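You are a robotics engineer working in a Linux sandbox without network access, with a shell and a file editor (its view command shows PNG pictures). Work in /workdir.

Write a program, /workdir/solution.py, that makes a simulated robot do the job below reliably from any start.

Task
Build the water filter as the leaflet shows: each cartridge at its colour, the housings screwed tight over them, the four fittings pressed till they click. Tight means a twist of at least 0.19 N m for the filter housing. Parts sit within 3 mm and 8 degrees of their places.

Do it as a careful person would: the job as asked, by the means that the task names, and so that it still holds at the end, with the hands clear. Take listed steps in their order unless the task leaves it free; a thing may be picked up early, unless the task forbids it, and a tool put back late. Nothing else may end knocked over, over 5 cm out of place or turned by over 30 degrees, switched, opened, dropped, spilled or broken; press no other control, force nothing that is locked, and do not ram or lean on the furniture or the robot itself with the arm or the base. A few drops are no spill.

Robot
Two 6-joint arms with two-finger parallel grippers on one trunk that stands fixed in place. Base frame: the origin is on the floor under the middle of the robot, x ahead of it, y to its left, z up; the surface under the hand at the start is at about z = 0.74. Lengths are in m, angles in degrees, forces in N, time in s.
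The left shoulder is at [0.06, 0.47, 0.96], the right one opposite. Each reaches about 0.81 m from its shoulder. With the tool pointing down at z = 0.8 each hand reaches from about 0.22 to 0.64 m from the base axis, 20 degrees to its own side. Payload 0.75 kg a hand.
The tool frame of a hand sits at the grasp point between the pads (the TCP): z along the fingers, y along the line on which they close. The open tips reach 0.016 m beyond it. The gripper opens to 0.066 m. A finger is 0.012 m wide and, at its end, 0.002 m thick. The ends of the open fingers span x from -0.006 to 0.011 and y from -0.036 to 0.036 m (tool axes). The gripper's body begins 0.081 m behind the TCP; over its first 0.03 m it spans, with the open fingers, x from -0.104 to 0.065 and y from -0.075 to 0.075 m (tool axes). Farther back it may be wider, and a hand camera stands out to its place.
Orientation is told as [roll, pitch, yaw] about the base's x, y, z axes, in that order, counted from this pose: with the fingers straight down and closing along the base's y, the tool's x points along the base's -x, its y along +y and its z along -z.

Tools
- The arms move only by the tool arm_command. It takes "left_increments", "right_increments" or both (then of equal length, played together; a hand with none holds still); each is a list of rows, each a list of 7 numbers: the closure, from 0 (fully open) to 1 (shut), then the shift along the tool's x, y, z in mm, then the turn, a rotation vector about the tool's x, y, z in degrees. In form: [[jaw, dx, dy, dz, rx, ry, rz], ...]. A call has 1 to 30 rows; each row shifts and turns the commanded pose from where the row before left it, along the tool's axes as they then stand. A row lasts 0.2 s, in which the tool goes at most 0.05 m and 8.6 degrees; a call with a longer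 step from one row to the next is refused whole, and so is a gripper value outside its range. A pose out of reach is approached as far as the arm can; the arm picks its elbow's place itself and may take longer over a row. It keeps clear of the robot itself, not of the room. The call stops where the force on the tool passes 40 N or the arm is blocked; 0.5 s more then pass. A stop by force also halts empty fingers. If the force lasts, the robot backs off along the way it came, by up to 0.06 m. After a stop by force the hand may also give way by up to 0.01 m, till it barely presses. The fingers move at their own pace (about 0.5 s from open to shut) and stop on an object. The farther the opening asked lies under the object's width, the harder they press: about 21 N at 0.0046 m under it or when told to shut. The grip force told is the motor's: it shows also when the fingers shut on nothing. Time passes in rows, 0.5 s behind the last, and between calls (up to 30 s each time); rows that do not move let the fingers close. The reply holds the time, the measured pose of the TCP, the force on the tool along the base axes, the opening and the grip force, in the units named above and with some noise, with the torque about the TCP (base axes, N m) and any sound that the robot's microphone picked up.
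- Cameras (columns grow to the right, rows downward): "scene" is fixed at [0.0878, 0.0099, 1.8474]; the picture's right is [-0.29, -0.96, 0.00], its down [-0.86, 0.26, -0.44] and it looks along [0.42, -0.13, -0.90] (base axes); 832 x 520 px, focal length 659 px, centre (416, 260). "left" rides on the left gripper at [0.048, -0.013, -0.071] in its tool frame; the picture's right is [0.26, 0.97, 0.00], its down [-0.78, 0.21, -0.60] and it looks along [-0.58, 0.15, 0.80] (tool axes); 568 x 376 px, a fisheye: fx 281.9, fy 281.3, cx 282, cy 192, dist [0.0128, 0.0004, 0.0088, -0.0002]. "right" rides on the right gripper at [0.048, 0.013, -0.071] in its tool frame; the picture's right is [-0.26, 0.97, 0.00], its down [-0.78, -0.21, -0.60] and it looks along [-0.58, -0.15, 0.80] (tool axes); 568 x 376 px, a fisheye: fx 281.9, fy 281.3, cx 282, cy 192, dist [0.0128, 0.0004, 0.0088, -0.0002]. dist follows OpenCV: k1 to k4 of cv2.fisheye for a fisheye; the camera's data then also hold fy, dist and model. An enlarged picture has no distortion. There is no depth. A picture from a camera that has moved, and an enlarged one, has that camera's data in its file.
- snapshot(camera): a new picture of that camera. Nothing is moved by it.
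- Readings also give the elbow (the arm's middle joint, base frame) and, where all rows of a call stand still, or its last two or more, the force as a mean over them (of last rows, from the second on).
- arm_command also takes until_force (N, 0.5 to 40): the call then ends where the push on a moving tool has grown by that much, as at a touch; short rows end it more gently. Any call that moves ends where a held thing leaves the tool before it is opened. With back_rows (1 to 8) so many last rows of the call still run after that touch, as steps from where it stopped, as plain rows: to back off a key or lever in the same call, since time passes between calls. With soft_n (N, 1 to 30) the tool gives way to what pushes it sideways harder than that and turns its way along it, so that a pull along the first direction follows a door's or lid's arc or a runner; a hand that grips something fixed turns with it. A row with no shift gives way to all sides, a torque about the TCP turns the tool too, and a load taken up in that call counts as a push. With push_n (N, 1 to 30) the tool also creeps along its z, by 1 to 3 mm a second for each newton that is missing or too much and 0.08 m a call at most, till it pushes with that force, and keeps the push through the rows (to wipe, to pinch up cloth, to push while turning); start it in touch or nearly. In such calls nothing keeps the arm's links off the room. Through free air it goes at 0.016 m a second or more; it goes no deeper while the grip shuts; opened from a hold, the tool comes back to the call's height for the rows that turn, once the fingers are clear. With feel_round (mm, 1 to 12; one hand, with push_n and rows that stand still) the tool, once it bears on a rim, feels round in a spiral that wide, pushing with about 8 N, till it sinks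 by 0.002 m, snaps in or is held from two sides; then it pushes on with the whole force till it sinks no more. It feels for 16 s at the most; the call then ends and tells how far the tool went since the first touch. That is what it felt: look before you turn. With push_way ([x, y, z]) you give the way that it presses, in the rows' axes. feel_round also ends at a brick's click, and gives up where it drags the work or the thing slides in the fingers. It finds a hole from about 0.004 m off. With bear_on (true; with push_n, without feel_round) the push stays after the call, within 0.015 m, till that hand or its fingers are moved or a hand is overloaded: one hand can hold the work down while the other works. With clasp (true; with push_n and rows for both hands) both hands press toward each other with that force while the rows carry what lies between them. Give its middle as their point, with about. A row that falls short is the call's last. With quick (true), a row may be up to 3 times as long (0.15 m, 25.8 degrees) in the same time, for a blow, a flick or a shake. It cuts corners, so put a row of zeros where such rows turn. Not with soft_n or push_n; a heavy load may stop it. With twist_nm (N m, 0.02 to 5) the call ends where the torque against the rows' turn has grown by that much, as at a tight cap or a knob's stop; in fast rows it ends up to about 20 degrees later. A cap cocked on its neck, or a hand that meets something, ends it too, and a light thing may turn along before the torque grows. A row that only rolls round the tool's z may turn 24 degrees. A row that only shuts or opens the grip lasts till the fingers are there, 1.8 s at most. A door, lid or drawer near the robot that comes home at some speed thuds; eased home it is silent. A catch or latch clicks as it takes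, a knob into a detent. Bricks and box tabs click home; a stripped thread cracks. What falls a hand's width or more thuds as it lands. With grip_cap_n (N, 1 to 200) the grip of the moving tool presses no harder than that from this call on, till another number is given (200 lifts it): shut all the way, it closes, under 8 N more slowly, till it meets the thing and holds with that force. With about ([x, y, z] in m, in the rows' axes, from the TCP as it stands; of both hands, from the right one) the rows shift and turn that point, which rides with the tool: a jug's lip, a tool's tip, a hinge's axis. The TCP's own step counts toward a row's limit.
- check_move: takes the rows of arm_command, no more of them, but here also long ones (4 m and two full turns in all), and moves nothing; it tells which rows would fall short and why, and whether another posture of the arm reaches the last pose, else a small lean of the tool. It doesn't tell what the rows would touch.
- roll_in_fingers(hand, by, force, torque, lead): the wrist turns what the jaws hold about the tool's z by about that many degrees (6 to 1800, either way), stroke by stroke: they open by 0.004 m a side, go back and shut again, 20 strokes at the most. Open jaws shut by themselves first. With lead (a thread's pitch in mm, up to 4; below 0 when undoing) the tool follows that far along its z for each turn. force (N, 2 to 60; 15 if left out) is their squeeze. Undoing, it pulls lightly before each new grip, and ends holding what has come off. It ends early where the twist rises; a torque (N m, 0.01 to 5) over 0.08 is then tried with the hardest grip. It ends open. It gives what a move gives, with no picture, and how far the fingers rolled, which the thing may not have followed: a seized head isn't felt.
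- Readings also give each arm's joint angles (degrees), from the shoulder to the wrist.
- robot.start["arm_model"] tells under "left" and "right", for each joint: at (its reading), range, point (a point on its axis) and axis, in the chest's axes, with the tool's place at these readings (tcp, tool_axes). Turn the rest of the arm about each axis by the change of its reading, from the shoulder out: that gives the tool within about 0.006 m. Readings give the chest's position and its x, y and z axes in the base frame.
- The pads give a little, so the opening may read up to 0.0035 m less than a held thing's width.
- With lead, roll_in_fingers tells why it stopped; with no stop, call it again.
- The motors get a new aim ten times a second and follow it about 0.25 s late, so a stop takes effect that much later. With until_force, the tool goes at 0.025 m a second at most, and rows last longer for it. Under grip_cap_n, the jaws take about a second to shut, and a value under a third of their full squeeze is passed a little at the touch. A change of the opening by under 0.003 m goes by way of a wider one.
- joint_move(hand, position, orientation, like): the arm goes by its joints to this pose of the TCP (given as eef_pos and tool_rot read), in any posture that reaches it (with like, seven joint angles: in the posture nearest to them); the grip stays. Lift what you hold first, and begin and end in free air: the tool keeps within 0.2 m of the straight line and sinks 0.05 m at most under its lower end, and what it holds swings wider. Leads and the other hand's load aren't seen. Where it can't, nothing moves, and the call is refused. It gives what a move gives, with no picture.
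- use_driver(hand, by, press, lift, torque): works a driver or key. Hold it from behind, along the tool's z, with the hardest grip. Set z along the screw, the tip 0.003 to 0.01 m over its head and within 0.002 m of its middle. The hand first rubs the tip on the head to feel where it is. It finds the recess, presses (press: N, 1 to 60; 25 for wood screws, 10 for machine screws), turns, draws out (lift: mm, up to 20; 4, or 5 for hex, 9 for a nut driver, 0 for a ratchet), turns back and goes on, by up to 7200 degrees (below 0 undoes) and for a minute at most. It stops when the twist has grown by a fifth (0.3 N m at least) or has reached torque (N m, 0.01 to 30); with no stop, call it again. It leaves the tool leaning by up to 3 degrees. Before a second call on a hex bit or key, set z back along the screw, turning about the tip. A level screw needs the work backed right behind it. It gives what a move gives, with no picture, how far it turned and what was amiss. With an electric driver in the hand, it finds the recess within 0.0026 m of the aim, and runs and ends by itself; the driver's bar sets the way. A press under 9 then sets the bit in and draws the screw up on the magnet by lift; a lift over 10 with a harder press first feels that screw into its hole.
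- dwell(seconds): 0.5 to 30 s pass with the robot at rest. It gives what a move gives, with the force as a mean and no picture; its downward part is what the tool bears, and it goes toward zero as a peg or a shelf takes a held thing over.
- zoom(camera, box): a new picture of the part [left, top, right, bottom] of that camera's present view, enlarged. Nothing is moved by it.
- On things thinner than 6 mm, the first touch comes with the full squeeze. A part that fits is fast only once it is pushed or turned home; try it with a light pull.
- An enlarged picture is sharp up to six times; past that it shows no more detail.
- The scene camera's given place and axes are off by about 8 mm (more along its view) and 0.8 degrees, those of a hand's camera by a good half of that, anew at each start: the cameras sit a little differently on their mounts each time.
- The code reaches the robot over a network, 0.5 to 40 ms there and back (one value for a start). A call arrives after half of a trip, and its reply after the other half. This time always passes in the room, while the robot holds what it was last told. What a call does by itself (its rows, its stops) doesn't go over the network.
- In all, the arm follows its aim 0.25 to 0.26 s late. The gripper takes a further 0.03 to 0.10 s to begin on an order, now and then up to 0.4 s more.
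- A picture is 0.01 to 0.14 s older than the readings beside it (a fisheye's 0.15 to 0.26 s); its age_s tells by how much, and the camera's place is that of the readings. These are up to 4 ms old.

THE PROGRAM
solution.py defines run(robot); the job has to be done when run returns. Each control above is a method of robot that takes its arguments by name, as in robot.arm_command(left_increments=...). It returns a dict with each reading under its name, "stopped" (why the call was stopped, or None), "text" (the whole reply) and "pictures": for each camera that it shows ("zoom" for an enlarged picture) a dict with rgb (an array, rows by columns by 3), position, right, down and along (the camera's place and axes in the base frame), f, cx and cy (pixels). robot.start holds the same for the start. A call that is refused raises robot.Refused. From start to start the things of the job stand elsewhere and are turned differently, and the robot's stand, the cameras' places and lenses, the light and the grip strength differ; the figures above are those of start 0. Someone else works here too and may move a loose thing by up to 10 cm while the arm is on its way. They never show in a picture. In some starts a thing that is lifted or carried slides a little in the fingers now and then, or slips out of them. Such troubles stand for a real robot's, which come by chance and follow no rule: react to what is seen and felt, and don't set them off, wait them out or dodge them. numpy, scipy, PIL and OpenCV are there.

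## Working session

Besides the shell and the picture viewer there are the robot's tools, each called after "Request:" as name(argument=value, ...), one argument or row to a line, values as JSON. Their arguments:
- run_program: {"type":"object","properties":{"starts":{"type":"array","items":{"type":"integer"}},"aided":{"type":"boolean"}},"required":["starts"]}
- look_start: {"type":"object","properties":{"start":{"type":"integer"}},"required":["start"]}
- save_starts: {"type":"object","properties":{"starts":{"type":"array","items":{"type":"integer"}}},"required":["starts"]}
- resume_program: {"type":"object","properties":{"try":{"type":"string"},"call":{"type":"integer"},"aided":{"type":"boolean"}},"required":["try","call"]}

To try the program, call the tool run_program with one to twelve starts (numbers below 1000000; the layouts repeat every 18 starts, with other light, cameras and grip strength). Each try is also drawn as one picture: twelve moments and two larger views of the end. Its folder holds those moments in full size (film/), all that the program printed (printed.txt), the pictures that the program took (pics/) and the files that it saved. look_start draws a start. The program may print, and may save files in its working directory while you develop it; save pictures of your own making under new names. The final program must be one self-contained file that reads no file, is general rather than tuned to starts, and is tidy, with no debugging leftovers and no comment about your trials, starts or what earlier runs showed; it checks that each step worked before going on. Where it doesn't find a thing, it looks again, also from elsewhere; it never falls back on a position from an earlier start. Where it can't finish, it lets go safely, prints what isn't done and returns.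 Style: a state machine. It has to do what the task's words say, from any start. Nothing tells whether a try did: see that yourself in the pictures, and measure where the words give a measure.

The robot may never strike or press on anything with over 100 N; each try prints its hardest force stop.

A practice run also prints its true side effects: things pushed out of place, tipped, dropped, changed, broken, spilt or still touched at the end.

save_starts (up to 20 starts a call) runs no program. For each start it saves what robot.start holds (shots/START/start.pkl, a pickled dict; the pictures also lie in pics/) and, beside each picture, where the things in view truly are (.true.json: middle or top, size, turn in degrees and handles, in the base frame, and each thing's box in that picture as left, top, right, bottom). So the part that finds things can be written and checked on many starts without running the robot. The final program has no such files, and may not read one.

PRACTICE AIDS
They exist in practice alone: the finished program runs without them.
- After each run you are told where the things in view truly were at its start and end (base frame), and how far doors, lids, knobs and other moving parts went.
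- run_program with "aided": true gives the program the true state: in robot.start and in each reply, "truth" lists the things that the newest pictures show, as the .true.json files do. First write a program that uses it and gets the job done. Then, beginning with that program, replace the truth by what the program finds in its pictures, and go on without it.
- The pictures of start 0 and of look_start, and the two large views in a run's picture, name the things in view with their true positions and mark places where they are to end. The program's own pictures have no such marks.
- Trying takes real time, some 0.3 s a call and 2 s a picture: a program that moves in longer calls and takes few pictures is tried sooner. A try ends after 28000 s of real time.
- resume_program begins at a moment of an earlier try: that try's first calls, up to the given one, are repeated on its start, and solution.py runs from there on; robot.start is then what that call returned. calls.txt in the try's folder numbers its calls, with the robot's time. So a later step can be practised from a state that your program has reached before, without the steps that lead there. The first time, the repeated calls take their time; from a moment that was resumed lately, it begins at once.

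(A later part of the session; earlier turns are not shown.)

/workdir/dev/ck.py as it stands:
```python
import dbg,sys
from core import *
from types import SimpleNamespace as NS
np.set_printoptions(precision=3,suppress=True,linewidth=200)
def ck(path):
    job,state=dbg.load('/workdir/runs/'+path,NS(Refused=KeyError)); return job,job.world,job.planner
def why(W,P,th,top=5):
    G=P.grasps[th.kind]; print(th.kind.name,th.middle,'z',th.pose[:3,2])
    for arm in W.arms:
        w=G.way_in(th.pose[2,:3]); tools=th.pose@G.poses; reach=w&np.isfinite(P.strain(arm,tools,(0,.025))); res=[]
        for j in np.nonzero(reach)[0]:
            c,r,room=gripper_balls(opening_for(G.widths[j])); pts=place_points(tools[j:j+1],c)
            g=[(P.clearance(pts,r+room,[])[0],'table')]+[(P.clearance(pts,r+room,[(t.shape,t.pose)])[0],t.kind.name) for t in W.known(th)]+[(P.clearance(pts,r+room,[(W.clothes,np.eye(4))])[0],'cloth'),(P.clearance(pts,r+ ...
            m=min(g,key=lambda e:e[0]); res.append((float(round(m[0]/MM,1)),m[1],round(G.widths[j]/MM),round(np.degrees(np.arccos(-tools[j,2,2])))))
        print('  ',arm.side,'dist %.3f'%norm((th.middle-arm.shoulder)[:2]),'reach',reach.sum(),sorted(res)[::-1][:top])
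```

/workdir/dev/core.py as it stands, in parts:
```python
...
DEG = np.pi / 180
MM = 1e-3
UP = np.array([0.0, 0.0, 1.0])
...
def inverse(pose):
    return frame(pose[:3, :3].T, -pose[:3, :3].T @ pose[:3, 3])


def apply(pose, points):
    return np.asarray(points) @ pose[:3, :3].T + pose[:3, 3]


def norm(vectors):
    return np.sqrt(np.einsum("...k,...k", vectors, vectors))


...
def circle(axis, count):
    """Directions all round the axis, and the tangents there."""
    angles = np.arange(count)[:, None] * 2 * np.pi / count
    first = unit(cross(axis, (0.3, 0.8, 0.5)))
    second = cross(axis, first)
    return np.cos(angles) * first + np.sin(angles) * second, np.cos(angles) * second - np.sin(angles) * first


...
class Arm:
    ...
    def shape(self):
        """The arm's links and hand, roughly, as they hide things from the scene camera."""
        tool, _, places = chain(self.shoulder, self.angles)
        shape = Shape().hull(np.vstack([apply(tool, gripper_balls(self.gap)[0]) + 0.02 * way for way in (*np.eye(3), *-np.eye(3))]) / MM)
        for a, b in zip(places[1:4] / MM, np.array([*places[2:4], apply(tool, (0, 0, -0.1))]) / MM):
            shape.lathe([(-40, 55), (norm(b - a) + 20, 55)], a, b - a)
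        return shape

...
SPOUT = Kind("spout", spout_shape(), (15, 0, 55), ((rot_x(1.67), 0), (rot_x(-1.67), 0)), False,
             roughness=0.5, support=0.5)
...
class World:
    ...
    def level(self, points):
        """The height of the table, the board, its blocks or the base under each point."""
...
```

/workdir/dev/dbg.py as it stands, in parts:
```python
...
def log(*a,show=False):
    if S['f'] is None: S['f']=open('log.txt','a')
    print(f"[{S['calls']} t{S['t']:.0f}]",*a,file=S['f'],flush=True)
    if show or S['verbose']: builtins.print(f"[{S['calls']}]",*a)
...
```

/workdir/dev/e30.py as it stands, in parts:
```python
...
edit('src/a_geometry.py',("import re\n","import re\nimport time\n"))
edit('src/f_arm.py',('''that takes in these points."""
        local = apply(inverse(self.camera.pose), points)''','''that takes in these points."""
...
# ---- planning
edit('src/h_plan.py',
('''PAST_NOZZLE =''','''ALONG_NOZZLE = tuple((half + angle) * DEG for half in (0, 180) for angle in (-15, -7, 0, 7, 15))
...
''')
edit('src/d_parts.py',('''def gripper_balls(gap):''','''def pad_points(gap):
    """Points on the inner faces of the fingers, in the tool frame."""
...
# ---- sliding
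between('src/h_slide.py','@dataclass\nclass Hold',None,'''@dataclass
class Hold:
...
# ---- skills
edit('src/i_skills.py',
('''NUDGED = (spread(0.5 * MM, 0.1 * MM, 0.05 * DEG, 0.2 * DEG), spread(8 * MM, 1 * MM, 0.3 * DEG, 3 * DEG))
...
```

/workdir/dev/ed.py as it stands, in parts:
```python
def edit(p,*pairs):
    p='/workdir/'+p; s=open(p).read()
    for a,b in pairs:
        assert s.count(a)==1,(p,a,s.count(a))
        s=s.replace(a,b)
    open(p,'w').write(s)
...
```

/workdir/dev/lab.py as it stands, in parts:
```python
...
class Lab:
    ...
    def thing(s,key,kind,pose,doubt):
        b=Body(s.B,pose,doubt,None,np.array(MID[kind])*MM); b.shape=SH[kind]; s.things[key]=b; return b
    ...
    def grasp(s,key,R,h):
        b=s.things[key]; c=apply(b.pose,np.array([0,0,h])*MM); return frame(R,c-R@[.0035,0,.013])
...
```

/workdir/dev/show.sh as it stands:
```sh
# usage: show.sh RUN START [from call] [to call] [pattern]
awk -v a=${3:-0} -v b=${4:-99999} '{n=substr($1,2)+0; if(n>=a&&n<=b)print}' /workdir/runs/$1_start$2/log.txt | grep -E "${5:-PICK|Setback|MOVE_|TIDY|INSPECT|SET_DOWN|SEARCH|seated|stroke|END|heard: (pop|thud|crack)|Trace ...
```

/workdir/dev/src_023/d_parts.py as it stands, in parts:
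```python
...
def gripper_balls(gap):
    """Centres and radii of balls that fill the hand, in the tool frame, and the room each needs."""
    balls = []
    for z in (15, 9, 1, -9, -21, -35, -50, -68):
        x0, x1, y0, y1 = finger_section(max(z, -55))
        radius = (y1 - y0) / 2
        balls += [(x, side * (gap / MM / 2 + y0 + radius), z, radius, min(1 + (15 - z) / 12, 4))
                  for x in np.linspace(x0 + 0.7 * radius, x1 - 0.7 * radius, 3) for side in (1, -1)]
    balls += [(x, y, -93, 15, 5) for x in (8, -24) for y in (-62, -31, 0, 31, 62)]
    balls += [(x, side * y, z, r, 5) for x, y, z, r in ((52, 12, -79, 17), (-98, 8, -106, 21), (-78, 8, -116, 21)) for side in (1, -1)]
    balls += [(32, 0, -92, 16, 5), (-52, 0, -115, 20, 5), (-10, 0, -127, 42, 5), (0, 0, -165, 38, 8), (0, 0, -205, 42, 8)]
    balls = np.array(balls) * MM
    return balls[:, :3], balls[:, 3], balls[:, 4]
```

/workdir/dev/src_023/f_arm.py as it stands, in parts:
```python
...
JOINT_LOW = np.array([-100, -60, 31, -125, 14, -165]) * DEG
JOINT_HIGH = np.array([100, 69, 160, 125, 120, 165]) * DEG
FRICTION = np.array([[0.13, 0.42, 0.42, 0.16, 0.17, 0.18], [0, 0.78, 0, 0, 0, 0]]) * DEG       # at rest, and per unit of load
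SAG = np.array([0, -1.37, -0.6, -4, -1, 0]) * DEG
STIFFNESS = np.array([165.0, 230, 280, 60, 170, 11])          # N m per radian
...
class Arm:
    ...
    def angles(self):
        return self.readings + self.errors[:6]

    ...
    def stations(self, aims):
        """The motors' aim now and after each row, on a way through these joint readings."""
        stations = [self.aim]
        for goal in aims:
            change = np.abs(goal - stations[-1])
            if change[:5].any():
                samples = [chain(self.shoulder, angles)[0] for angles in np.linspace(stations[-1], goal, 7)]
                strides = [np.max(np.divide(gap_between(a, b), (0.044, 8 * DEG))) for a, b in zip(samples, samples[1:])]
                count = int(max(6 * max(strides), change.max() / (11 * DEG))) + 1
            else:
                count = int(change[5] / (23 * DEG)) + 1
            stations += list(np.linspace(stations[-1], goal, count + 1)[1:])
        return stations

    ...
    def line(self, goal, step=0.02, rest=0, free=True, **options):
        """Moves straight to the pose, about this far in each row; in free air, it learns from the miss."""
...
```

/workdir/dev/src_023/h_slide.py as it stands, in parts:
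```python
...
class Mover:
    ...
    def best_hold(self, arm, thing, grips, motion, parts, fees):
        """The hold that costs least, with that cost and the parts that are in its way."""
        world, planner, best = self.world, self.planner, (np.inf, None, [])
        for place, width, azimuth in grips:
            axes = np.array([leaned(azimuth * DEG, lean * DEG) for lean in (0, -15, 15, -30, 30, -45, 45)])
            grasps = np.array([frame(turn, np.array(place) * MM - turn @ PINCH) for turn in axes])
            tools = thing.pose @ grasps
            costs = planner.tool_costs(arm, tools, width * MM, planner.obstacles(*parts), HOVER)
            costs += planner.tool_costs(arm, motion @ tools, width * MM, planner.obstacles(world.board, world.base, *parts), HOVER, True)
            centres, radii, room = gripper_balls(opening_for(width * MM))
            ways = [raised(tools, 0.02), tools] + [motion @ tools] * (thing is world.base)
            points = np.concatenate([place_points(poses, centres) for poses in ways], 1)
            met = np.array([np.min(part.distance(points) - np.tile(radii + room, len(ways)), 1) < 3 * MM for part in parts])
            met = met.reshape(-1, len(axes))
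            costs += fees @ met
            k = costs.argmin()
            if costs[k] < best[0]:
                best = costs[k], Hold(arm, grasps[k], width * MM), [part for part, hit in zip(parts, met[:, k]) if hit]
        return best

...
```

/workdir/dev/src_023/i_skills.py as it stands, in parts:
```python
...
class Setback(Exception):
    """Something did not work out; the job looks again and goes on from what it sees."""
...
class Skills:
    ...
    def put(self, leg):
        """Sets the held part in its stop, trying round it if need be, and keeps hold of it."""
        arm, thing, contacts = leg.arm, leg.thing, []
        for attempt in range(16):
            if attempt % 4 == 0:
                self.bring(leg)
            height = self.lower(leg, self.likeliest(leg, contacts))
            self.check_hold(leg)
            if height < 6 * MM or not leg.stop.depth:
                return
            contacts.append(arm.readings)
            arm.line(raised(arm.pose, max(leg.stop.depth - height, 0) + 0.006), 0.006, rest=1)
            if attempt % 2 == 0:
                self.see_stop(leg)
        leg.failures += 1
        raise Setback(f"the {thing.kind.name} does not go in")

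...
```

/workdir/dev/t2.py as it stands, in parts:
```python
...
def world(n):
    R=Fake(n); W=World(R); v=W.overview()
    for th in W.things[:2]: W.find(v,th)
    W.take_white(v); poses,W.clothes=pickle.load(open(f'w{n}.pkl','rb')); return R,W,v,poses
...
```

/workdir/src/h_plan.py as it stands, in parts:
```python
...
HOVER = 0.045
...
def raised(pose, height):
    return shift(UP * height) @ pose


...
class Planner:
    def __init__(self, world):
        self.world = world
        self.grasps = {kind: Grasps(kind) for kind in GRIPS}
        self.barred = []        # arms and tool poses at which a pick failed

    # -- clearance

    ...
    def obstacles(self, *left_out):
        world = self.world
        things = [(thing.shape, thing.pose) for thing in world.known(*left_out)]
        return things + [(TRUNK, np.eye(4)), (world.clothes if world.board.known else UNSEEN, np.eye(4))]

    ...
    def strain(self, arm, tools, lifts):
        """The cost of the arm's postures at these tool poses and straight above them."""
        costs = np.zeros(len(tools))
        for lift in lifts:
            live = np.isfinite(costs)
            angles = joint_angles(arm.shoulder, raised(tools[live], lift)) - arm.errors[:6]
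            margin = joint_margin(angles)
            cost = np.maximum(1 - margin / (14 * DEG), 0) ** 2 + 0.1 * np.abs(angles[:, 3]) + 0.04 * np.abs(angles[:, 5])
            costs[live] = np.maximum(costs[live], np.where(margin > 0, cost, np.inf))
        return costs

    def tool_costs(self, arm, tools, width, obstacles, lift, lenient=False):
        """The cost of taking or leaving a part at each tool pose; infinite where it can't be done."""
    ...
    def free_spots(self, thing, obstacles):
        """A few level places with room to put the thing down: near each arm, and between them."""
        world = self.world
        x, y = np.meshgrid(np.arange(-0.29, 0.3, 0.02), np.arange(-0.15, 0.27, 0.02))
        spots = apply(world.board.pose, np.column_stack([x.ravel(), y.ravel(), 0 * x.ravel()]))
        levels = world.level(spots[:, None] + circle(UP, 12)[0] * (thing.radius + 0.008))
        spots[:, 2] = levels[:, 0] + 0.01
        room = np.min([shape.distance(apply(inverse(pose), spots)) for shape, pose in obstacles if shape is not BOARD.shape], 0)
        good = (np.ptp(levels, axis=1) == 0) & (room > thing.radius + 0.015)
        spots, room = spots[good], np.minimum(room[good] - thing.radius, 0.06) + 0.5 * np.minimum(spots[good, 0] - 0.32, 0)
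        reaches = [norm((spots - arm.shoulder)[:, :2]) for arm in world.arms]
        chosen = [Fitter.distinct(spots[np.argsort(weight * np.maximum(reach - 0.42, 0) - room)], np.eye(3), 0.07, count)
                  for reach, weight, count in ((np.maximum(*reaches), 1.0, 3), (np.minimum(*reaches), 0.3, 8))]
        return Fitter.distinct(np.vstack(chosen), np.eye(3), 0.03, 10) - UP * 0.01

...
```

```bash
cd /workdir/dev; cat > t36.py <<'E'
from ck import *
import pickle,builtins,glob,re
core_G={}
import core
orig=core.Grasps
cache={}
def G(k):
    if k.name not in cache: cache[k.name]=orig(k)
    return cache[k.name]
dbg.Grasps=G
dense=np.vstack([SPOUT.shape.points])
for d in sorted(glob.glob('/workdir/runs/023_start*')):
    if not os.path.isdir(d) if (os:=__import__('os')) else 0: continue
    L=open(d+'/log.txt').read().splitlines()
    for i,l in enumerate(L):
        if 'PICK spout' in l:
            c=int(l[1:].split()[0]); nxt=next(x for x in L[i+1:] if 'Setback' in x or ' PUT' in x)
            job,W,P=ck(f"{d.split('/')[-1]}/ck{c}.pkl"); leg=job.leg
            p=apply(inverse(leg.grasp),dense)/MM; k=p[:,2].argmin()
            pal=p[(np.abs(p[:,0]+8)<30)]; k2=pal[:,2].argmin()
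            builtins.print(d[-2:],c,l.split('PICK')[1][:42],'| z',leg.grasp[:3,2].round(2),'palm',pal[k2].round(0),'|',nxt.split(']')[1][:30])
E
python3 t36.py
```

```text
46 495  spout right w25 53>34 board c3.1 | z [ 0.    0.56 -0.83] palm [ 15.   1. -12.] |  Setback: the spout needs anot
46 498  spout right w25 52>43 board c3.9 | z [ 0.    0.68 -0.73] palm [ 19.   1. -10.] |  PUT 
46 520  spout right w25 35>35 filter base c0.7 | z [-0.54  0.14 -0.83] palm [-12.  -7. -77.] |  PUT 
47 498  spout right w25 38>51 board c3.3 | z [ 0.    0.78 -0.63] palm [-38. -52. -26.] |  PUT 
47 570  spout right w25 40>34 filter base c0.4 | z [-0.54  0.14 -0.83] palm [-12.  -7. -77.] |  Setback: the fingers missed t
47 578  spout right w25 57>51 filter base c1.5 | z [-0.78  0.   -0.63] palm [-27.  -2. -73.] |  PUT 
48 526  spout right w25 10>7 table c5.3 | z [0.   0.97 0.22] palm [-4.  2. -1.] |  PUT 
48 542  spout right w25 53>43 board c3.2 | z [ 0.    0.68 -0.73] palm [ 19.   1. -10.] |  PUT 
48 566  spout right w25 34>34 filter base c0.4 | z [-0.54  0.14 -0.83] palm [-12.  -7. -77.] |  PUT 
50 723  spout right w25 60>43 board c3.2 | z [ 0.18  0.66 -0.73] palm [19.  2. -9.] |  Setback: the spout needs anot
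50 732  spout right w25 54>43 board c3.5 | z [ 0.    0.68 -0.73] palm [ 19.   1. -10.] |  PUT 
50 750  spout right w25 33>51 board c3.4 | z [ 0.    0.78 -0.63] palm [22.  1. -7.] |  Setback: the spout needs anot
50 754  spout right w25 10>6 table c5.6 | z [ 0.  1. -0.] palm [-3. -2.  1.] |  PUT 
50 771  spout right w25 55>43 board c3.1 | z [ 0.    0.68 -0.73] palm [ 19.   1. -10.] |  PUT 
50 796  spout right w25 35>34 filter base c0.4 | z [-0.54  0.14 -0.83] palm [-12.  -7. -77.] |  PUT 
51 574  spout right w25 37>65 board c5.2 | z [-0.23  0.88 -0.42] palm [-32. -50. -24.] |  PUT 
51 610  spout right w25 41>34 filter base c0.6 | z [-0.54  0.14 -0.83] palm [-12.  -7. -77.] |  Setback: the spout slipped ou
51 629  spout right w25 55>43 board c3.2 | z [ 0.18 -0.66 -0.73] palm [ 19.  -0. -10.] |  PUT 
51 650  spout right w25 34>34 filter base c0.4 | z [-0.54  0.14 -0.83] palm [-12.  -7. -77.] |  Setback: the fingers missed t
51 660  spout right w25 52>51 filter base c1.6 | z [-0.78  0.   -0.63] palm [-27.  -2. -73.] |  PUT 
51 692  spout right w25 36>34 filter base c0.3 | z [-0.54  0.14 -0.83] palm [-12.  -7. -77.] |  PUT 
52 470  spout right w25 29>51 board c3.5 | z [-0.   -0.78 -0.63] palm [-38.  52. -26.] |  PUT 
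52 495  spout right w25 42>34 filter base c0.5 | z [-0.54  0.14 -0.83] palm [-12.  -7. -77.] |  PUT 
56 610  spout right w25 20>7 table c5.3 | z [0.   0.97 0.22] palm [-4.  2. -1.] |  PUT 
56 627  spout right w25 53>43 board c3.3 | z [ 0.    0.68 -0.73] palm [ 19.   1. -10.] |  PUT 
56 649  spout right w25 34>33 filter base c0.4 | z [-0.54  0.14 -0.83] palm [-12.  -7. -77.] |  PUT 
57 734  spout right w25 42>58 board c5.7 | z [ 0.22  0.82 -0.53] palm [-30.  -2. -13.] |  PUT 
57 765  spout right w9 25>23 filter base c2.1 | z [-0.41  0.   -0.91] palm [ -7.   2. -57.] |  PUT 
59 626  spout right w25 48>51 board c4.9 | z [-0.2   0.75 -0.63] palm [22. -0. -7.] |  Setback: the spout needs anot
59 634  spout right w25 42>58 board c4.8 | z [ 0.22  0.82 -0.53] palm [-30.  -2. -13.] |  PUT 
59 752  spout right w9 14>0 filter base c2.3 | z [ 0.  0. -1.] palm [ 18.   6. -47.] |  PUT 
59 773  spout right w25 44>43 filter base c0.8 | z [-0.   -0.68 -0.73] palm [ 19.   1. -10.] |  PUT 
60 638  spout right w25 41>58 board c4.4 | z [-0.22  0.82 -0.53] palm [-35. -50. -32.] |  PUT 
60 670  spout left w25 39>33 filter base c0.3 | z [-0.54 -0.14 -0.83] palm [-13.   8. -78.] |  PUT 
63 602  spout right w25 9>7 table c5.9 | z [0.   0.97 0.22] palm [-4.  2. -1.] |  PUT 
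63 621  spout left w25 52>43 board c3.1 | z [ 0.    0.68 -0.73] palm [ 19.   1. -10.] |  PUT 
63 654  spout left w25 46>34 filter base c0.5 | z [-0.54 -0.14 -0.83] palm [-13.   8. -78.] |  Setback: the fingers missed t
63 662  spout left w25 48>34 filter base c0.7 | z [-0.54  0.14 -0.83] palm [-12.  -7. -77.] |  Setback: the fingers missed t
63 672  spout left w25 48>34 filter base c2.1 | z [-0.54 -0.14 -0.83] palm [-13.   8. -78.] |  PUT 
71 646  spout right w25 36>58 board c3.1 | z [ 0.    0.85 -0.53] palm [-35. -53. -16.] |  PUT 
71 691  spout right w25 41>34 filter base c0.5 | z [-0.54  0.14 -0.83] palm [-12.  -7. -77.] |  Setback: the fingers missed t
71 700  spout right w25 45>43 filter base c1.9 | z [-0.   -0.68 -0.73] palm [-32.  -1. -32.] |  PUT 
```

```bash
cd /workdir; for x in "50 515 535" "51 328 345" "57 250 268"; do set -- $x; echo == $1; W=190 sh dev/show.sh 023 $1 $2 $3 "PICK|line|grip|Setback|go |!!|PUT|see"; done
```

```text
== 50
[515 t853] see#169 housing True sup 0.79 n 518 st 2.3 [-0.2 1. 1.5] [ 0.2 -0.1 -0. ]
[516 t855] line z 0.8962 err [-2.8 2.5 -0.6] [ 0.1 -0.1 0. ] F [0.0, -0.4, -4.2]
[517 t856] line z 0.8692 err [-2.4 -0.3 -2.3] [-0.1 0.3 -0. ] F [0.3, 0.7, 2.4]
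[518 t856] see#170 housing True sup 0.81 n 516 st 1.9 [-0.4 0.4 0. ] [-0. -0. -0.]
[519 t858] line z 0.869 err [ 0.4 -0.6 0. ] [0. 0.1 0. ] F [0.0, 0.0, -3.8]
[520 t860] line z 0.851 err [-0.5 -1. -0.3] [-0.2 0.3 -0.1] F [1.3, 0.4, 2.6]
[521 t861] grip 0 gap 0.0551 26.1 F [0.7, 0.6, 9.4]
[522 t863] !! stopped in row 6 (right hand): the held thing left the tool; the commanded pose is now the measured one
[522 t863] line z 0.8952 err [-0.7 0.1 1.4] [ 0.1 -0.3 0.1] F [0.1, 0.4, -0.4]
[523 t863] Setback: the housing slipped out of the fingers.
[526 t868] go right [-72 -18 102 0 96 0] err [ 0.6 -0.2 0.1] [-0.2 0.1 0.1]
[531 t868] see#171 housing True sup 0.75 n 473 st 2.4 [-0.1 -2. 0.6] [-0.2 -0.1 -0. ]
[532 t868] PICK housing right w54 12>12 filter base c0.0
[534 t875] go right [ 24 3 121 1 44 -7] err [-0.4 -1.2 -0.7] [0.1 0.3 0.2]
[535 t875] see#172 housing True sup 0.79 n 520 st 2.0 [-0.2 -0.2 1. ] [ 0.2 -0. 0. ]
== 51
[328 t508] PICK housing right w54 12>12 filter base c0.0
[329 t510] go right [ 20 4 118 2 45 -11] err [ 1.8 -1.4 -2.4] [-0.2 0.1 0.4]
[330 t510] see#110 housing True sup 0.75 n 528 st 1.7 [ 0. -0. 0.6] [ 0.4 -0.1 0. ]
[331 t512] line z 0.869 err [ 1.6 -0.3 -2.1] [-0.1 0.3 0.1] F [1.3, 0.9, 3.3]
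[332 t512] see#111 housing True sup 0.78 n 519 st 1.6 [-0.1 0.5 -0.2] [-0. -0.1 -0. ]
[333 t514] line z 0.8508 err [ 0.4 -0. -1.3] [ 0.1 0.1 -0.2] F [1.5, 0.0, 2.6]
[334 t515] grip 0 gap 0.0554 22.9 F [-0.5, -0.4, 6.5]
[335 t518] !! stopped in row 6 (right hand): the held thing left the tool; the commanded pose is now the measured one
[335 t518] line z 0.8942 err [ 0.4 0.7 -1.8] [-0.3 -0.2 0.3] F [0.3, -0.4, -0.1]
[336 t518] Setback: the housing slipped out of the fingers.
[339 t523] go right [-72 -18 102 0 96 0] err [-0.6 0.5 -1.1] [0.4 0.3 0.1]
[344 t523] see#112 housing True sup 0.74 n 485 st 2.9 [-1.3 2. 0.6] [-0.1 -0.4 -0. ]
[345 t523] PICK housing right w54 12>12 filter base c0.0
== 57
[250 t434] see#105 filter base True sup 0.96 n 157 st 0.5 [0.2 0.2 0.1] [ 0. -0. 0.]
[250 t434] see#106 fine cartridge True sup 0.82 n 376 st 1.4 [-1. -0.2 0.6] [-0.7 0.7 0. ]
[251 t434] PICK housing right w54 34>33 filter base c0.2
[252 t438] go right [ 38 27 91 -34 39 60] err [-1. -1. 1.2] [ 0.1 -0.1 -0.2]
[253 t438] see#107 housing True sup 0.87 n 429 st 3.1 [-3. 0.8 2.3] [-0.1 -0.1 -0.1]
[254 t440] line z 0.8688 err [-1.7 -1.7 -1.9] [-0.1 0.3 -0.3] F [1.3, 0.6, 2.2]
[255 t440] see#108 housing True sup 0.80 n 449 st 1.7 [-0.7 -0.1 -0.6] [ 0. 0.1 -0. ]
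[256 t442] line z 0.85 err [-0.1 -0.1 0.4] [-0.1 0. -0.1] F [1.7, -0.1, 2.0]
[257 t443] grip 0 gap 0.0551 32.4 F [0.5, 0.8, 3.0]
[258 t446] !! stopped in row 6 (right hand): the held thing left the tool; the commanded pose is now the measured one
[258 t446] line z 0.8948 err [-0.3 0.7 1. ] [0.1 0.1 0.2] F [-4.4, -2.9, -0.6]
[259 t446] Setback: the housing slipped out of the fingers.
[262 t453] go right [-72 -18 102 0 96 0] err [ 1.8 -1. 0.9] [-0.3 -0.2 0.3]
[267 t453] see#109 housing True sup 0.81 n 462 st 2.0 [ 0.6 -2.1 4.7] [-0.1 -0.5 -0. ]
[268 t453] PICK housing right w54 34>33 filter base c0.2
```

```bash
cd /workdir; W=200 sh dev/show.sh 023 50 196 215 . | cut -c1-200; grep -n "^ *20[4-7]" runs/023_start50/calls.txt | cut -c1-400
```

```text
[196 t323] line z 0.7996 err [-0.8 0.4 -1. ] [-0.1 0.1 0.1] F [1.3, -1.4, 1.6]
[197 t323] see#85 fine cartridge True sup 0.83 n 328 st 1.4 [ 0.6 -0. 0. ] [-0.3 -0. 0.1]
[198 t325] line z 0.7814 err [ 2.2 -1.5 1.8] [-0.3 -0.5 0.1] F [0.5, -0.7, 2.2]
[199 t326] line z 0.7814 err [-0.4 -0.3 -1.5] [-0. 0.1 0.1] F [0.1, 0.2, 1.1]
[200 t327] line z 0.7814 err [-1.6 1.5 -1.7] [ 0.3 0.4 -0. ] F [2.0, -0.6, -2.8]
[201 t329] grip 0 gap 0.0374 26.3 F [4.2, -2.2, 0.1]
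[202 t330] line z 0.825 err [ 0.3 1.2 -1.1] [0.3 0.1 0. ] F [-0.8, 0.1, -5.1]
[203 t330] see#86 fine cartridge True sup 0.96 n 527 st 0.9 [ 0.9 -0.1 -0.3] [-0. -0.1 0.8]
[203 t330] PUT 
[204 t336] go left [-63 64 31 44 42 125] err [-4.4 0.3 -2.1] [0.1 0.2 0. ]
[205 t336] see#87 filter base True sup 0.90 n 152 st 2.5 [ 1.2 -1.7 0.7] [-0.3 -0.1 0.2]
[205 t336] see#88 fine cartridge True sup 0.82 n 398 st 1.1 [ 0.4 -0.6 -0.1] [-0.8 -0.3 -0.3]
[205 t336] Setback: the fine cartridge can't be put there as it is held.
[205 t336] CHOOSE 
[205 t336] SET_DOWN 
[206 t339] !! stopped in row 4 (left hand): the force on the tool passed its limit at 40 N (the readings are from after the 
[206 t339] Setback: the arm was stopped on its way.
[206 t339] CHOOSE 
[206 t339] SET_DOWN 
[209 t352] go left [-25 20 134 -96 49 -30] err [-1.5 1.4 -1.6] [ 0.3 0.5 -0.1]
[210 t352] see#89 fine cartridge False sup 0.26 n 571 st 5.3 [-2. -2.6 2.5] [-6.7 2.7 -2.4]
[210 t352] see#90 fine cartridge True sup 0.84 n 563 st 1.9 [-0.7 -3.8 7.3] [-14.2 1.7 -2.1]
[210 t352] took fine cartridge [ -0.7 -3.8 7.3 -14.2 1.7 -2.1]
[211 t354] line z 0.847 err [-0.5 -0.1 -1. ] [-0. 0.1 0.2] F [2.0, -0.2, -4.6]
[212 t356] line z 0.8176 err [ 2.2 -5.2 15.5] [-2. -0.2 0.8] F [-7.5, 4.6, 22.6]
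[212 t356] lower fine cartridge -> 12.9 aside [0. 0.] off [ 2.7 -7.6 12.9] sight [-0.1 -0.2 -1. ]
[212 t356] RELEASE 
[213 t357] push [-0. -0. -1.5] F [1.1, 0.6, 9.3] [-223.4 -134.8 -19. ]
[214 t358] grip 0.0528 gap 0.0522 0.1 F [0.5, -1.0, 2.2]
[215 t360] line z 0.8755 err [-0.3 0.4 -0.7] [ 0.4 0.3 -0.2] F [-0.7, -0.1, -4.5]
204:204 335.8 s arm_command
205:205 336.1 s zoom
206:206 338.7 s arm_command
207:207 340.1 s joint_move
```

```bash
cd /workdir/dev; cat plan.py all.sh; python3 - <<'E'
from ed import *
edit('src/d_parts.py',
("""    balls += [(32, 0, -92, 16, 5), (-52,""","""    balls += [(-6, side * 14, -89, 15, 5) for side in (1, -1)]
    balls += [(32, 0, -92, 16, 5), (-52,"""))
edit('src/h_plan.py',
("""        levels = world.level(spots[:, None] + circle(UP, 12)[0] * (thing.radius + 0.008))
""","""        rings = np.vstack([circle(UP, 12)[0] * share for share in (0.2, 0.6, 1)])
        levels = world.level(spots[:, None] + rings * (thing.radius + 0.008))
"""),
("""        good = (np.ptp(levels, axis=1) == 0) & (room > thing.radius + 0.015)
""","""        good = (np.ptp(levels, axis=1) == 0) & (room > thing.radius + 0.015)
        for place in self.uneven:
            good &= norm((spots - place)[:, :2]) > 0.05
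"""),
("""        self.barred = []        # arms and tool poses at which a pick failed
""","""        self.barred = []        # arms and tool poses at which a pick failed
        self.uneven = []        # places where a part met something before it was down
"""),
("""            cost = np.maximum(1 - margin / (14 * DEG), 0) ** 2 + 0.1 * np.abs(angles[:, 3]) + 0.04 * np.abs(angles[:, 5])
""","""            cost = np.maximum(1 - margin / (14 * DEG), 0) ** 2 + 0.1 * np.abs(angles[:, 3]) + 0.04 * np.abs(angles[:, 5])
            cost += 2 * np.maximum((STRAIGHT - angles[:, 2]) / (STRAIGHT - JOINT_LOW[2]), 0) ** 2
"""))
edit('src/f_arm.py',
("""JOINT_HIGH = np""","""STRAIGHT = 42 * DEG     # below this the elbow is nearly straight, and the arm needs short rows
JOINT_HIGH = np"""),
("""                count = int(max(6 * max(strides), change.max() / (11 * DEG))) + 1
""","""                pace = (4 if min(goal[2], stations[-1][2]) < STRAIGHT else 11) * DEG
                count = int(max(6 * max(strides), change.max() / (11 * DEG), change[1:3].max() / pace)) + 1
"""))
edit('src/f_arm.py',("""STRAIGHT = 42 * DEG     # below this the elbow is nearly straight, and the arm needs short rows
JOINT_HIGH = np.array([100, 69, 160, 125, 120, 165]) * DEG
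""","""JOINT_HIGH = np.array([100, 69, 160, 125, 120, 165]) * DEG
STRAIGHT = 42 * DEG     # below this the elbow is nearly straight, and the arm needs short rows
"""))
edit('src/h_slide.py',
("""            costs = planner.tool_costs(arm, tools, width * MM, planner.obstacles(*parts), HOVER)
""","""            costs = np.minimum(*(planner.tool_costs(arm, tools, width * MM, planner.obstacles(*parts), HOVER, lenient) + 3 * lenient
                                 for lenient in (False, True)))
"""))
edit('src/i_skills.py',
("""            if height < 6 * MM or not leg.stop.depth:
                return
""","""            if height < 6 * MM or (not leg.stop.depth and (height < 10 * MM or leg.failures > 4)):
                return
            if not leg.stop.depth:
                self.planner.uneven.append(thing.middle)
                arm.line(raised(arm.pose, 0.022), 0.006, rest=1)
                leg.failures += 2
                raise Setback(f"the place for the {thing.kind.name} is not free")
"""))
E
cd ..; python3 build.py; grep -h "lower.*->" runs/023_start*/log.txt | head -0; for s in 46 47 48 50 51 52 56 57 59 60 63 71; do awk '/PICK/{t=($0~/ table /)} / lower /{if(t) for(i=1;i<=NF;i++) if($i=="->") printf " %s:%s",$4,$(i+1)}' runs/023_start$s/log.txt; done; echo
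```

```text
from fake import *
def load(n):
    R=type('R',(),{})(); R.start=pickle.load(open(f'/workdir/shots/{n}/start.pkl','rb')); W=World(R); poses,W.clothes=pickle.load(open(f'w{n}.pkl','rb'))
    for th,(k,p) in zip(W.things,poses): th.known=k; th.put(p,spread(.002))
    return W
def desc(leg,th):
    if leg is None: return 'NONE'
    a=th.pose@leg.grasp; T=leg.stop.pose@leg.grasp
    return f"{leg.arm.side[0]}{np.degrees(np.arccos(-a[2,2])):.0f}>{np.degrees(np.arccos(-T[2,2])):.0f}{'t' if leg.stop.support is None else 'h' if leg.stop.support.kind is BOARD else ''}"
def seat_of(th): return CARTRIDGE_SEATS.get(th.kind) or FITTING_SEATS.get(th.kind) or HOUSING_SEATS[1]
nm=lambda th: th.kind.name.split()[-1][:2]
def prepare(W,P,out):
    M=Mover(W,P); aside=[]; home=inverse(W.board.pose)@W.base.pose; sw=False
    for k in range(12):
        fixed=[p for p in W.parts if aside.count(p)>2]
        d=M.nearer(fixed) or (None if sw else M.handier(home,fixed))
        if d is None: break
        if d.blockers:
            th=d.blockers[0]; leg=P.leg_aside(th,seat_of(th),M.spaces(d),d.move); out.append(f'clear-{nm(th)}:{desc(leg,th)}'); aside+=[th]
            if leg: th.put(leg.stop.pose,spread(.001))
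        else:
            h=M.hardship(np.eye(4))
            for t in W.riders() if d.thing is W.board else [W.base]: t.local=d.motion@t.local
            sw|=d.thing is W.base
            out.append(f'{"SLIDE" if d.thing is W.board else "SWING"}({d.move[0]*100:.1f},{heading(d.motion[:,0])/DEG:.0f};{d.cost:.1f};{h:.0f}>{M.hardship(np.eye(4)):.0f})')
    out.append(f'H{M.hardship(np.eye(4)):.1f}')
    for th in W.parts[6:]:
        if P.is_crowded(th,np.zeros(3)):
            leg=P.leg_aside(th,seat_of(th),[],np.zeros(3)); out.append(f'early-{nm(th)}:{desc(leg,th)}')
            if leg: th.put(leg.stop.pose,spread(.001))
if __name__=='__main__':
  P=None
  for n in map(int,sys.argv[1:]):
    W=load(n); t=time.time()
    if P is None: P=Planner(W)
    P.world=W; out=[]; prepare(W,P,out); out.append(f'{time.time()-t:.0f}s')
    def do(th,seat):
        o=[]
        for k in range(4):
            leg=P.next_leg(th,seat); o.append(desc(leg,th)+(f'({leg.cost:.1f})' if leg and k==0 else ''))
            if leg is None or leg.stop.support is W.base: break
            th.put(leg.stop.pose,spread(.001))
        th.put(seat.pose,spread(.001),W.base); out.append(nm(th)+':'+','.join(o))
    for th in W.parts[:3]: do(th,CARTRIDGE_SEATS[th.kind])
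    seats=sorted(HOUSING_SEATS,key=lambda s:-norm(apply(W.base.pose,s.pose[:3,3])-W.arms[0].shoulder))
    for th,seat in zip(sorted(W.parts[3:6],key=lambda t:t.middle[0]),seats):
        do(th,seat); inner=[c for c in W.parts[:3] if CARTRIDGE_SEATS[c.kind].place==seat.place]
        s=P.best_stroke(W.base.pose,seat.place,P.obstacles(th,*inner)); out.append('[NONE]' if s is None else f'[{s.arm.side[0]}{s.lean/DEG:.0f}/{(s.first-s.last)/DEG:.0f}]')
    for th in W.parts[6:]: do(th,FITTING_SEATS[th.kind])
    print(n,f'{time.time()-t:.0f}s',*out,flush=True)
(python3 $1 0 1 2 3 4 5 6 7 8 > /tmp/a.txt 2>&1 &  python3 $1 9 10 11 12 13 14 15 16 17 > /tmp/b.txt 2>&1; wait); cat /tmp/a.txt /tmp/b.txt | cut -c1-420
 fine:0.1 housing:-1.9 inlet:-2.7 inlet:2.6 spout:-0.9 tap:0.2 fine:13.2 inlet:-3.1 spout:-0.3 inlet:-0.7 inlet:-1.1 tap:1.5 inlet:0.2 inlet:0.2 spout:1.1 housing:0.9 inlet:-0.8 fine:-1.5 sediment:1.8 tap:0.6 inlet:-1.4 housing:0.7 inlet:-1.3 spout:-1.7 fine:-1.2 housing:7.1 inlet:-1.5
```

```bash
cd /workdir; grep -l "lower housing -> 7.1" runs/023_start*/log.txt; grep -h -B12 -A12 "lower housing -> 7.1" runs/023_start71/log.txt | sed 's/  */ /g' | cut -c1-150
```

```text
runs/023_start71/log.txt
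[415 t729] line z 0.7779 err [ 1.5 -1.1 1.8] [ 0.1 -0.3 0.3] F [-6.4, -1.7, 2.6]
[416 t730] line z 0.7779 err [ 1. -1.2 -1. ] [-0. 0.2 0.1] F [-12.0, -4.4, 2.1]
[417 t731] line z 0.7779 err [ 0.7 -0.5 0.9] [-0.1 0.2 -0.1] F [12.9, 3.7, -3.5]
[418 t733] grip 0 gap 0.0541 32.0 F [10.9, 4.8, -0.4]
[419 t734] line z 0.8246 err [0.1 2.3 0.1] [-0.1 -0.2 0.1] F [4.3, 1.8, -3.4]
[420 t734] see#145 housing True sup 0.73 n 597 st 0.2 [0.1 0.1 0.1] [-0.1 -0.2 0.1]
[420 t734] see#146 housing True sup 0.73 n 598 st 0.1 [0. 0.1 0.2] [ 0. -0.2 0.1]
[420 t734] took housing [ 0.1 0.1 0.1 -0.1 -0.2 0.1]
[420 t734] PUT 
[421 t740] go right [ 10 22 120 52 44 -120] err [-1.3 -0.5 1.2] [-0.4 -0. -0.2]
[422 t740] see#147 housing True sup 0.77 n 598 st 1.3 [ 0. 1. -0.2] [-0.3 0.1 0. ]
[423 t742] line z 0.7877 err [ 9.7 -0.3 10.1] [ 0.6 -1.2 -1.1] F [1.2, -0.7, 12.5]
[423 t742] lower housing -> 7.1 aside [0. 0.] off [ 8.9 -0.1 6.5] sight [ 0.3 0.5 -0.8]
[423 t742] RELEASE 
[424 t743] push [-0. -0. -1.5] F [4.9, 2.2, 4.9] [ 285.4 -111.9 1.9]
[425 t744] grip 0.066 gap 0.066 0.0 F [0.1, 0.0, -0.4]
[426 t746] line z 0.8426 err [ 0.5 -1.1 0.8] [-0.3 0.1 -0. ] F [0.2, -0.2, -4.2]
[427 t746] see#148 housing True sup 0.49 n 402 st 5.9 [ 6. -1.2 0.5] [-10.2 -3.4 -3.4]
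[427 t746] see#149 housing True sup 0.85 n 366 st 2.0 [ 9.4 -1.2 -6.1] [-0.5 0. 1.3]
[427 t746] took housing [ 9.1 -1.2 -6.5 -0.4 2. 1.3]
[427 t746] CHOOSE 
[428 t746] PICK housing right w54 32>58 filter base c0.5
[429 t752] go right [ 41 38 84 -24 81 -41] err [ 0.2 -1. -2.3] [-0.1 0.5 0.1]
[430 t752] see#150 housing True sup 0.61 n 458 st 3.3 [ 0. 2.2 -1.8] [ 1.4 -2.2 0. ]
[430 t752] see#151 housing True sup 0.60 n 465 st 1.0 [-0.3 4.1 1.4] [-0.2 0. -0. ]
```

```bash
cd /workdir/dev; time sh all.sh plan.py
```

```text
0 29s H2.4 5s ca:l34>34(0.2) ca:l33>34(0.2) ca:r13>12(0.0) ho:r24>24(0.1) [r22/160] ho:r0>0(0.0) [r0/320] ho:r34>34(0.2) [r0/320] st:r12>12(0.2) kn:r12>12(0.1) el:l35>56h(3.5),r24>24 sp:r14>16t(6.5),r53>43h,r51>51
1 45s H1.3 early-el:NONE early-sp:r5>6t 22s ca:l50>51t(3.1),r24>24 ca:l51>51(0.9) ca:r23>24(0.1) ho:r12>12(0.0) [r0/320] ho:r0>0(0.0) [r0/320] ho:r52>52t(5.5),r25>65 [r0/315] st:l33>34(0.5) kn:r24>24(0.2) el:l37>38t(9.6),l6>6t,l26>64h,r32>32 sp:r53>43h(3.7),r43>43
2 67s clear-st:r0>0h clear-kn:r0>0t clear-el:l26>22t SLIDE(-8.5,0;2.7;17>2) H2.4 42s ca:r34>34(0.2) ca:r34>34(0.2) ca:r13>12(0.0) ho:r24>24(0.1) [r22/155] ho:r12>12(0.0) [r0/315] ho:r0>1(0.0) [r0/320] st:r12>13(0.1) kn:r12>13(0.1) el:r42>48h(4.1),r34>34 sp:r4>7t(6.3),r53>43h,r51>52
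3 54s clear-ho:r0>0t clear-st:l12>12h clear-el:r8>24t SLIDE(-11.0,0;3.8;64>18) SWING(0.0,-10;2.2;18>6) H5.7 39s ca:l51>51(0.5) ca:l34>34(0.2) ca:l11>12(0.0) ho:NONE [r38/115] ho:r24>24(0.2) [r38/130] ho:r24>24(0.0) [l0/320] st:r24>24(0.1) kn:r12>12(0.1) el:r42>48h(3.0),r34>34 sp:r41>58h(6.3),r24>24
4 21s H1.5 1s ca:r34>34(0.2) ca:r43>43(0.5) ca:r12>12(0.0) ho:r0>0(0.0) [r0/315] ho:r12>12(0.0) [r0/320] ho:r21>13t(3.6),r25>65 [r0/320] st:r24>24(0.0) kn:r17>43(0.2) el:r27>64h(5.5),r8>8 sp:r20>19t(7.7),r53>43h,l51>51
5 81s clear-sp:NONE clear-sp:NONE clear-sp:NONE SLIDE(-8.5,0;2.7;34>6) H5.6 early-sp:NONE 52s ca:l24>24(0.0) ca:l34>34(0.3) ca:r52>51(0.7) ho:r12>12(0.0) [r0/320] ho:r0>0(0.0) [r0/320] ho:r12>12(0.0) [r0/320] st:l25>24(0.2) kn:r51>51(2.7) el:l30>30t(8.9),l42>48h,l43>43 sp:r21>19t(6.4),l38>58h,l51>51
6 39s clear-el:l20>12h SLIDE(-3.0,0;2.7;42>23) SWING(-0.0,18;2.1;23>8) H8.4 27s ca:r51>51(0.7) ca:r34>33(0.2) ca:r24>23(0.0) ho:r34>33(0.2) [r38/105] ho:r12>11(0.0) [r0/315] ho:r25>25t(3.7),r32>58 [r0/320] st:l43>43(0.7) kn:r12>12(0.1) el:l56>56(1.5) sp:r40>58h(4.4),l51>51
7 59s clear-sp:r18>16t SLIDE(-11.0,0;3.0;52>5) H4.6 25s ca:r34>34(0.1) ca:l33>34(0.3) ca:l23>24(0.1) ho:r34>34(0.2) [r38/115] ho:r24>24(0.1) [r30/145] ho:r12>12(0.0) [r0/320] st:r12>12(0.1) kn:r43>43(0.7) el:l4>2t(5.4),l42>48h,l34>34 sp:l53>43h(5.7),l0>0h,r51>51
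8 38s clear-ho:NONE clear-ho:NONE clear-ho:NONE SLIDE(-6.0,0;4.2;9>3) H2.6 24s ca:r43>43(0.4) ca:l51>51(0.5) ca:r24>24(0.0) ho:r24>24(0.1) [r30/130] ho:r12>12(0.0) [r0/320] ho:r0>0(0.0) [r0/320] st:l34>34(0.3) kn:r27>24(0.1) el:r27>64h(4.1),l34>34 sp:r53>43h(3.7),r34>34
9 66s SLIDE(-9.9,0;3.7;95>21) SWING(-0.0,10;2.1;21>8) H8.0 25s ca:r34>33(0.2) ca:r43>43(0.3) ca:r26>23(0.0) ho:r34>33(0.2) [r38/120] ho:r12>11(0.0) [r0/320] ho:r0>1(0.0) [r0/320] st:l43>43(0.5) kn:r34>34(0.3) el:r13>14t(8.5),l42>48h,l51>51 sp:r13>19t(5.7),l53>43h,l51>51
10 14s H2.0 1s ca:r51>51(0.8) ca:l65>65(1.6) ca:r24>24(0.0) ho:r24>24(0.1) [r22/155] ho:r12>12(0.0) [r0/320] ho:r13>12(0.0) [r0/320] st:r12>12(0.1) kn:r8>34(0.3) el:l26>64h(3.2),r24>24 sp:r54>43h(4.2),r34>34
11 16s H2.2 1s ca:l43>43t(2.9),r24>24 ca:l51>51(0.5) ca:r35>34(0.2) ho:r12>12(0.0) [r0/320] ho:r0>0(0.0) [r0/315] ho:r43>43t(4.0),r25>65 [r0/320] st:r12>12(0.1) kn:r12>12(0.3) el:r41>48h(4.1),r16>16 sp:r37>51h(4.1),r51>51
12 28s H2.4 1s ca:r43>43(0.5) ca:l51>51(0.5) ca:r24>24(0.0) ho:r24>24(0.1) [r14/165] ho:r0>0(0.0) [r0/320] ho:r12>12(0.0) [r0/320] st:l0>0h(2.1),r24>24 kn:r24>24(1.5) el:l22>18t(5.9),r42>48h,r16>16 sp:r16>16t(6.4),r53>43h,r51>51
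13 47s SLIDE(-8.5,0;2.8;63>7) H6.6 10s ca:l12>13(0.0) ca:l33>35(0.3) ca:r35>34(0.2) ho:r24>24(0.1) [r38/145] ho:r12>12(0.0) [r0/320] ho:r0>1(0.0) [r0/320] st:l24>25(0.2) kn:r0>0t(2.3),l12>12 el:l5>2t(8.5),l34>56h,l43>44 sp:l7>6t(9.3),l53>43h,l51>51
14 34s clear-kn:r0>0t SLIDE(-11.0,0;2.6;26>3) H3.1 17s ca:l57>58(1.0) ca:l43>43(0.4) ca:r26>24(0.0) ho:r34>34(0.2) [l38/125] ho:r24>24(0.0) [r14/155] ho:r12>12(0.0) [r0/320] st:r12>12(0.1) kn:r24>24(0.1) el:r4>2t(6.2),l42>48h,l34>34 sp:r49>43h(3.6),r43>43
15 30s H4.6 2s ca:r34>34(0.2) ca:l43>43(0.4) ca:r13>12(0.0) ho:r34>34(0.2) [r38/115] ho:r24>24(0.1) [r14/175] ho:r0>0(0.0) [r0/320] st:l43>43h(2.8),r24>24 kn:r24>24(0.1) el:r7>6t(5.3),r42>48h,r34>34 sp:l51>51h(6.8),r24>24
16 17s H1.7 0s ca:r24>25(0.0) ca:r34>33(0.2) ca:r1>1(0.0) ho:r0>1(0.0) [r0/320] ho:r0>1(0.0) [r0/320] ho:r0>1(0.0) [r0/320] st:r12>12(0.1) kn:r34>34(0.3) el:l35>40t(7.0),l42>48h,r16>16 sp:r35>58h(5.3),r51>51
17 37s H6.7 8s ca:l23>24t(2.0),r12>12 ca:l51>51(0.5) ca:l33>34(0.2) ho:r51>51(0.6) [l38/95] ho:r34>34(0.2) [r38/110] ho:r37>34t(5.5),r32>58 [r30/155] st:r24>24(0.1) kn:r13>12(0.1) el:l45>48t(11.7),l26>64h,l16>16 sp:r30>58h(6.4),r43>43
real	7m13.531s
user	11m33.030s
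sys	0m21.742s
```

```bash
cd /workdir/dev; mkdir -p /tmp/old; cat src_023/*.py > /tmp/old/core.py; cp plan.py fake.py dbg.py shapefit.py data.py w*.pkl /tmp/old/ 2>/dev/null; cd /tmp/old; (python3 plan.py 3 8 > a.txt 2>&1 & python3 plan.py 5 1 > b.txt 2>&1; wait); cat a.txt b.txt | cut -c1-420; head -5 fake.py
```

```text
Traceback (most recent call last):
  File "/tmp/old/plan.py", line 1, in <module>
    from fake import *
  File "/tmp/old/fake.py", line 1, in <module>
    from shapefit import *
  File "/tmp/old/shapefit.py", line 2, in <module>
    import data
  File "/tmp/old/data.py", line 19, in <module>
    from kin import rz,proj,D
ModuleNotFoundError: No module named 'kin'
Traceback (most recent call last):
  File "/tmp/old/plan.py", line 1, in <module>
    from fake import *
  File "/tmp/old/fake.py", line 1, in <module>
    from shapefit import *
  File "/tmp/old/shapefit.py", line 2, in <module>
    import data
  File "/tmp/old/data.py", line 19, in <module>
    from kin import rz,proj,D
ModuleNotFoundError: No module named 'kin'
from shapefit import *
import pickle,time,sys
np.set_printoptions(precision=2,suppress=True,linewidth=200)
class Fake:
    def __init__(s,n):
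```

```bash
cd /tmp/old; cp /workdir/dev/kin.py .; (python3 plan.py 3 8 > a.txt 2>&1 & python3 plan.py 5 1 > b.txt 2>&1; wait); cat a.txt b.txt | cut -c1-420; ps aux --sort=-%cpu | head -5
```

```text
3 56s clear-ho:r0>0t clear-st:l12>12h clear-el:r8>24t SLIDE(-11.0,0;3.8;63>17) SWING(0.0,-10;2.2;17>5) H5.0 40s ca:l51>51(0.5) ca:l34>34(0.2) ca:l11>12(0.0) ho:NONE [r38/115] ho:r24>24(0.1) [r38/130] ho:r24>24(0.0) [l0/320] st:r24>24(0.1) kn:r12>12(0.1) el:r42>48h(3.0),r34>34 sp:r41>58h(5.4),r34>34
8 38s clear-ho:NONE clear-ho:NONE clear-ho:NONE SLIDE(-6.0,0;4.2;9>2) H2.3 23s ca:r43>43(0.4) ca:l51>51(0.5) ca:r24>24(0.0) ho:r24>24(0.1) [r30/130] ho:r12>12(0.0) [r0/320] ho:r0>0(0.0) [r0/320] st:l34>34(0.3) kn:r27>24(0.1) el:r27>64h(4.1),l34>34 sp:r53>43h(3.6),r34>34
5 94s clear-sp:NONE clear-sp:NONE clear-sp:NONE SLIDE(-8.5,0;2.7;33>5) H5.0 early-sp:NONE 58s ca:l24>24(0.0) ca:l34>34(0.3) ca:l51>51(0.7) ho:r12>12(0.0) [r0/320] ho:r0>0(0.0) [r0/320] ho:r12>12(0.0) [r0/320] st:l25>24(0.2) kn:r51>51(2.7) el:l30>30t(8.9),l42>48h,l43>43 sp:r21>19t(5.8),l38>58h,l34>34
1 44s H1.2 early-el:NONE early-sp:r5>6t 24s ca:l50>51t(3.1),r24>24 ca:l51>51(0.7) ca:r23>24(0.1) ho:r12>12(0.0) [r0/320] ho:r0>0(0.0) [r0/320] ho:r52>52t(5.5),r25>65 [r0/315] st:l33>34(0.5) kn:r24>24(0.2) el:l29>30t(9.5),l6>6t,l26>64h,r32>32 sp:r53>43h(3.3),r34>34
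USER       PID %CPU %MEM    VSZ   RSS TTY      STAT START   TIME COMMAND
root      7849  0.7  0.0      0     0 ?        I    02:43   0:53 [kdamond.0]
root         1  0.4  0.3  67800 14840 ?        S<Ll Dec22   3:00 /process_api --firecracker-init --addr 0.0.0.0:2024 --max-ws-buffer-size 32768 --block-local-connections --log-vsock-port 5002 --control-vsock-port 5001 --listen-vsock-port 2024 --tcp-readiness-only --auth-required
root        43  0.0  0.0      0     0 ?        SN   Dec22   0:13 [khugepaged]
```

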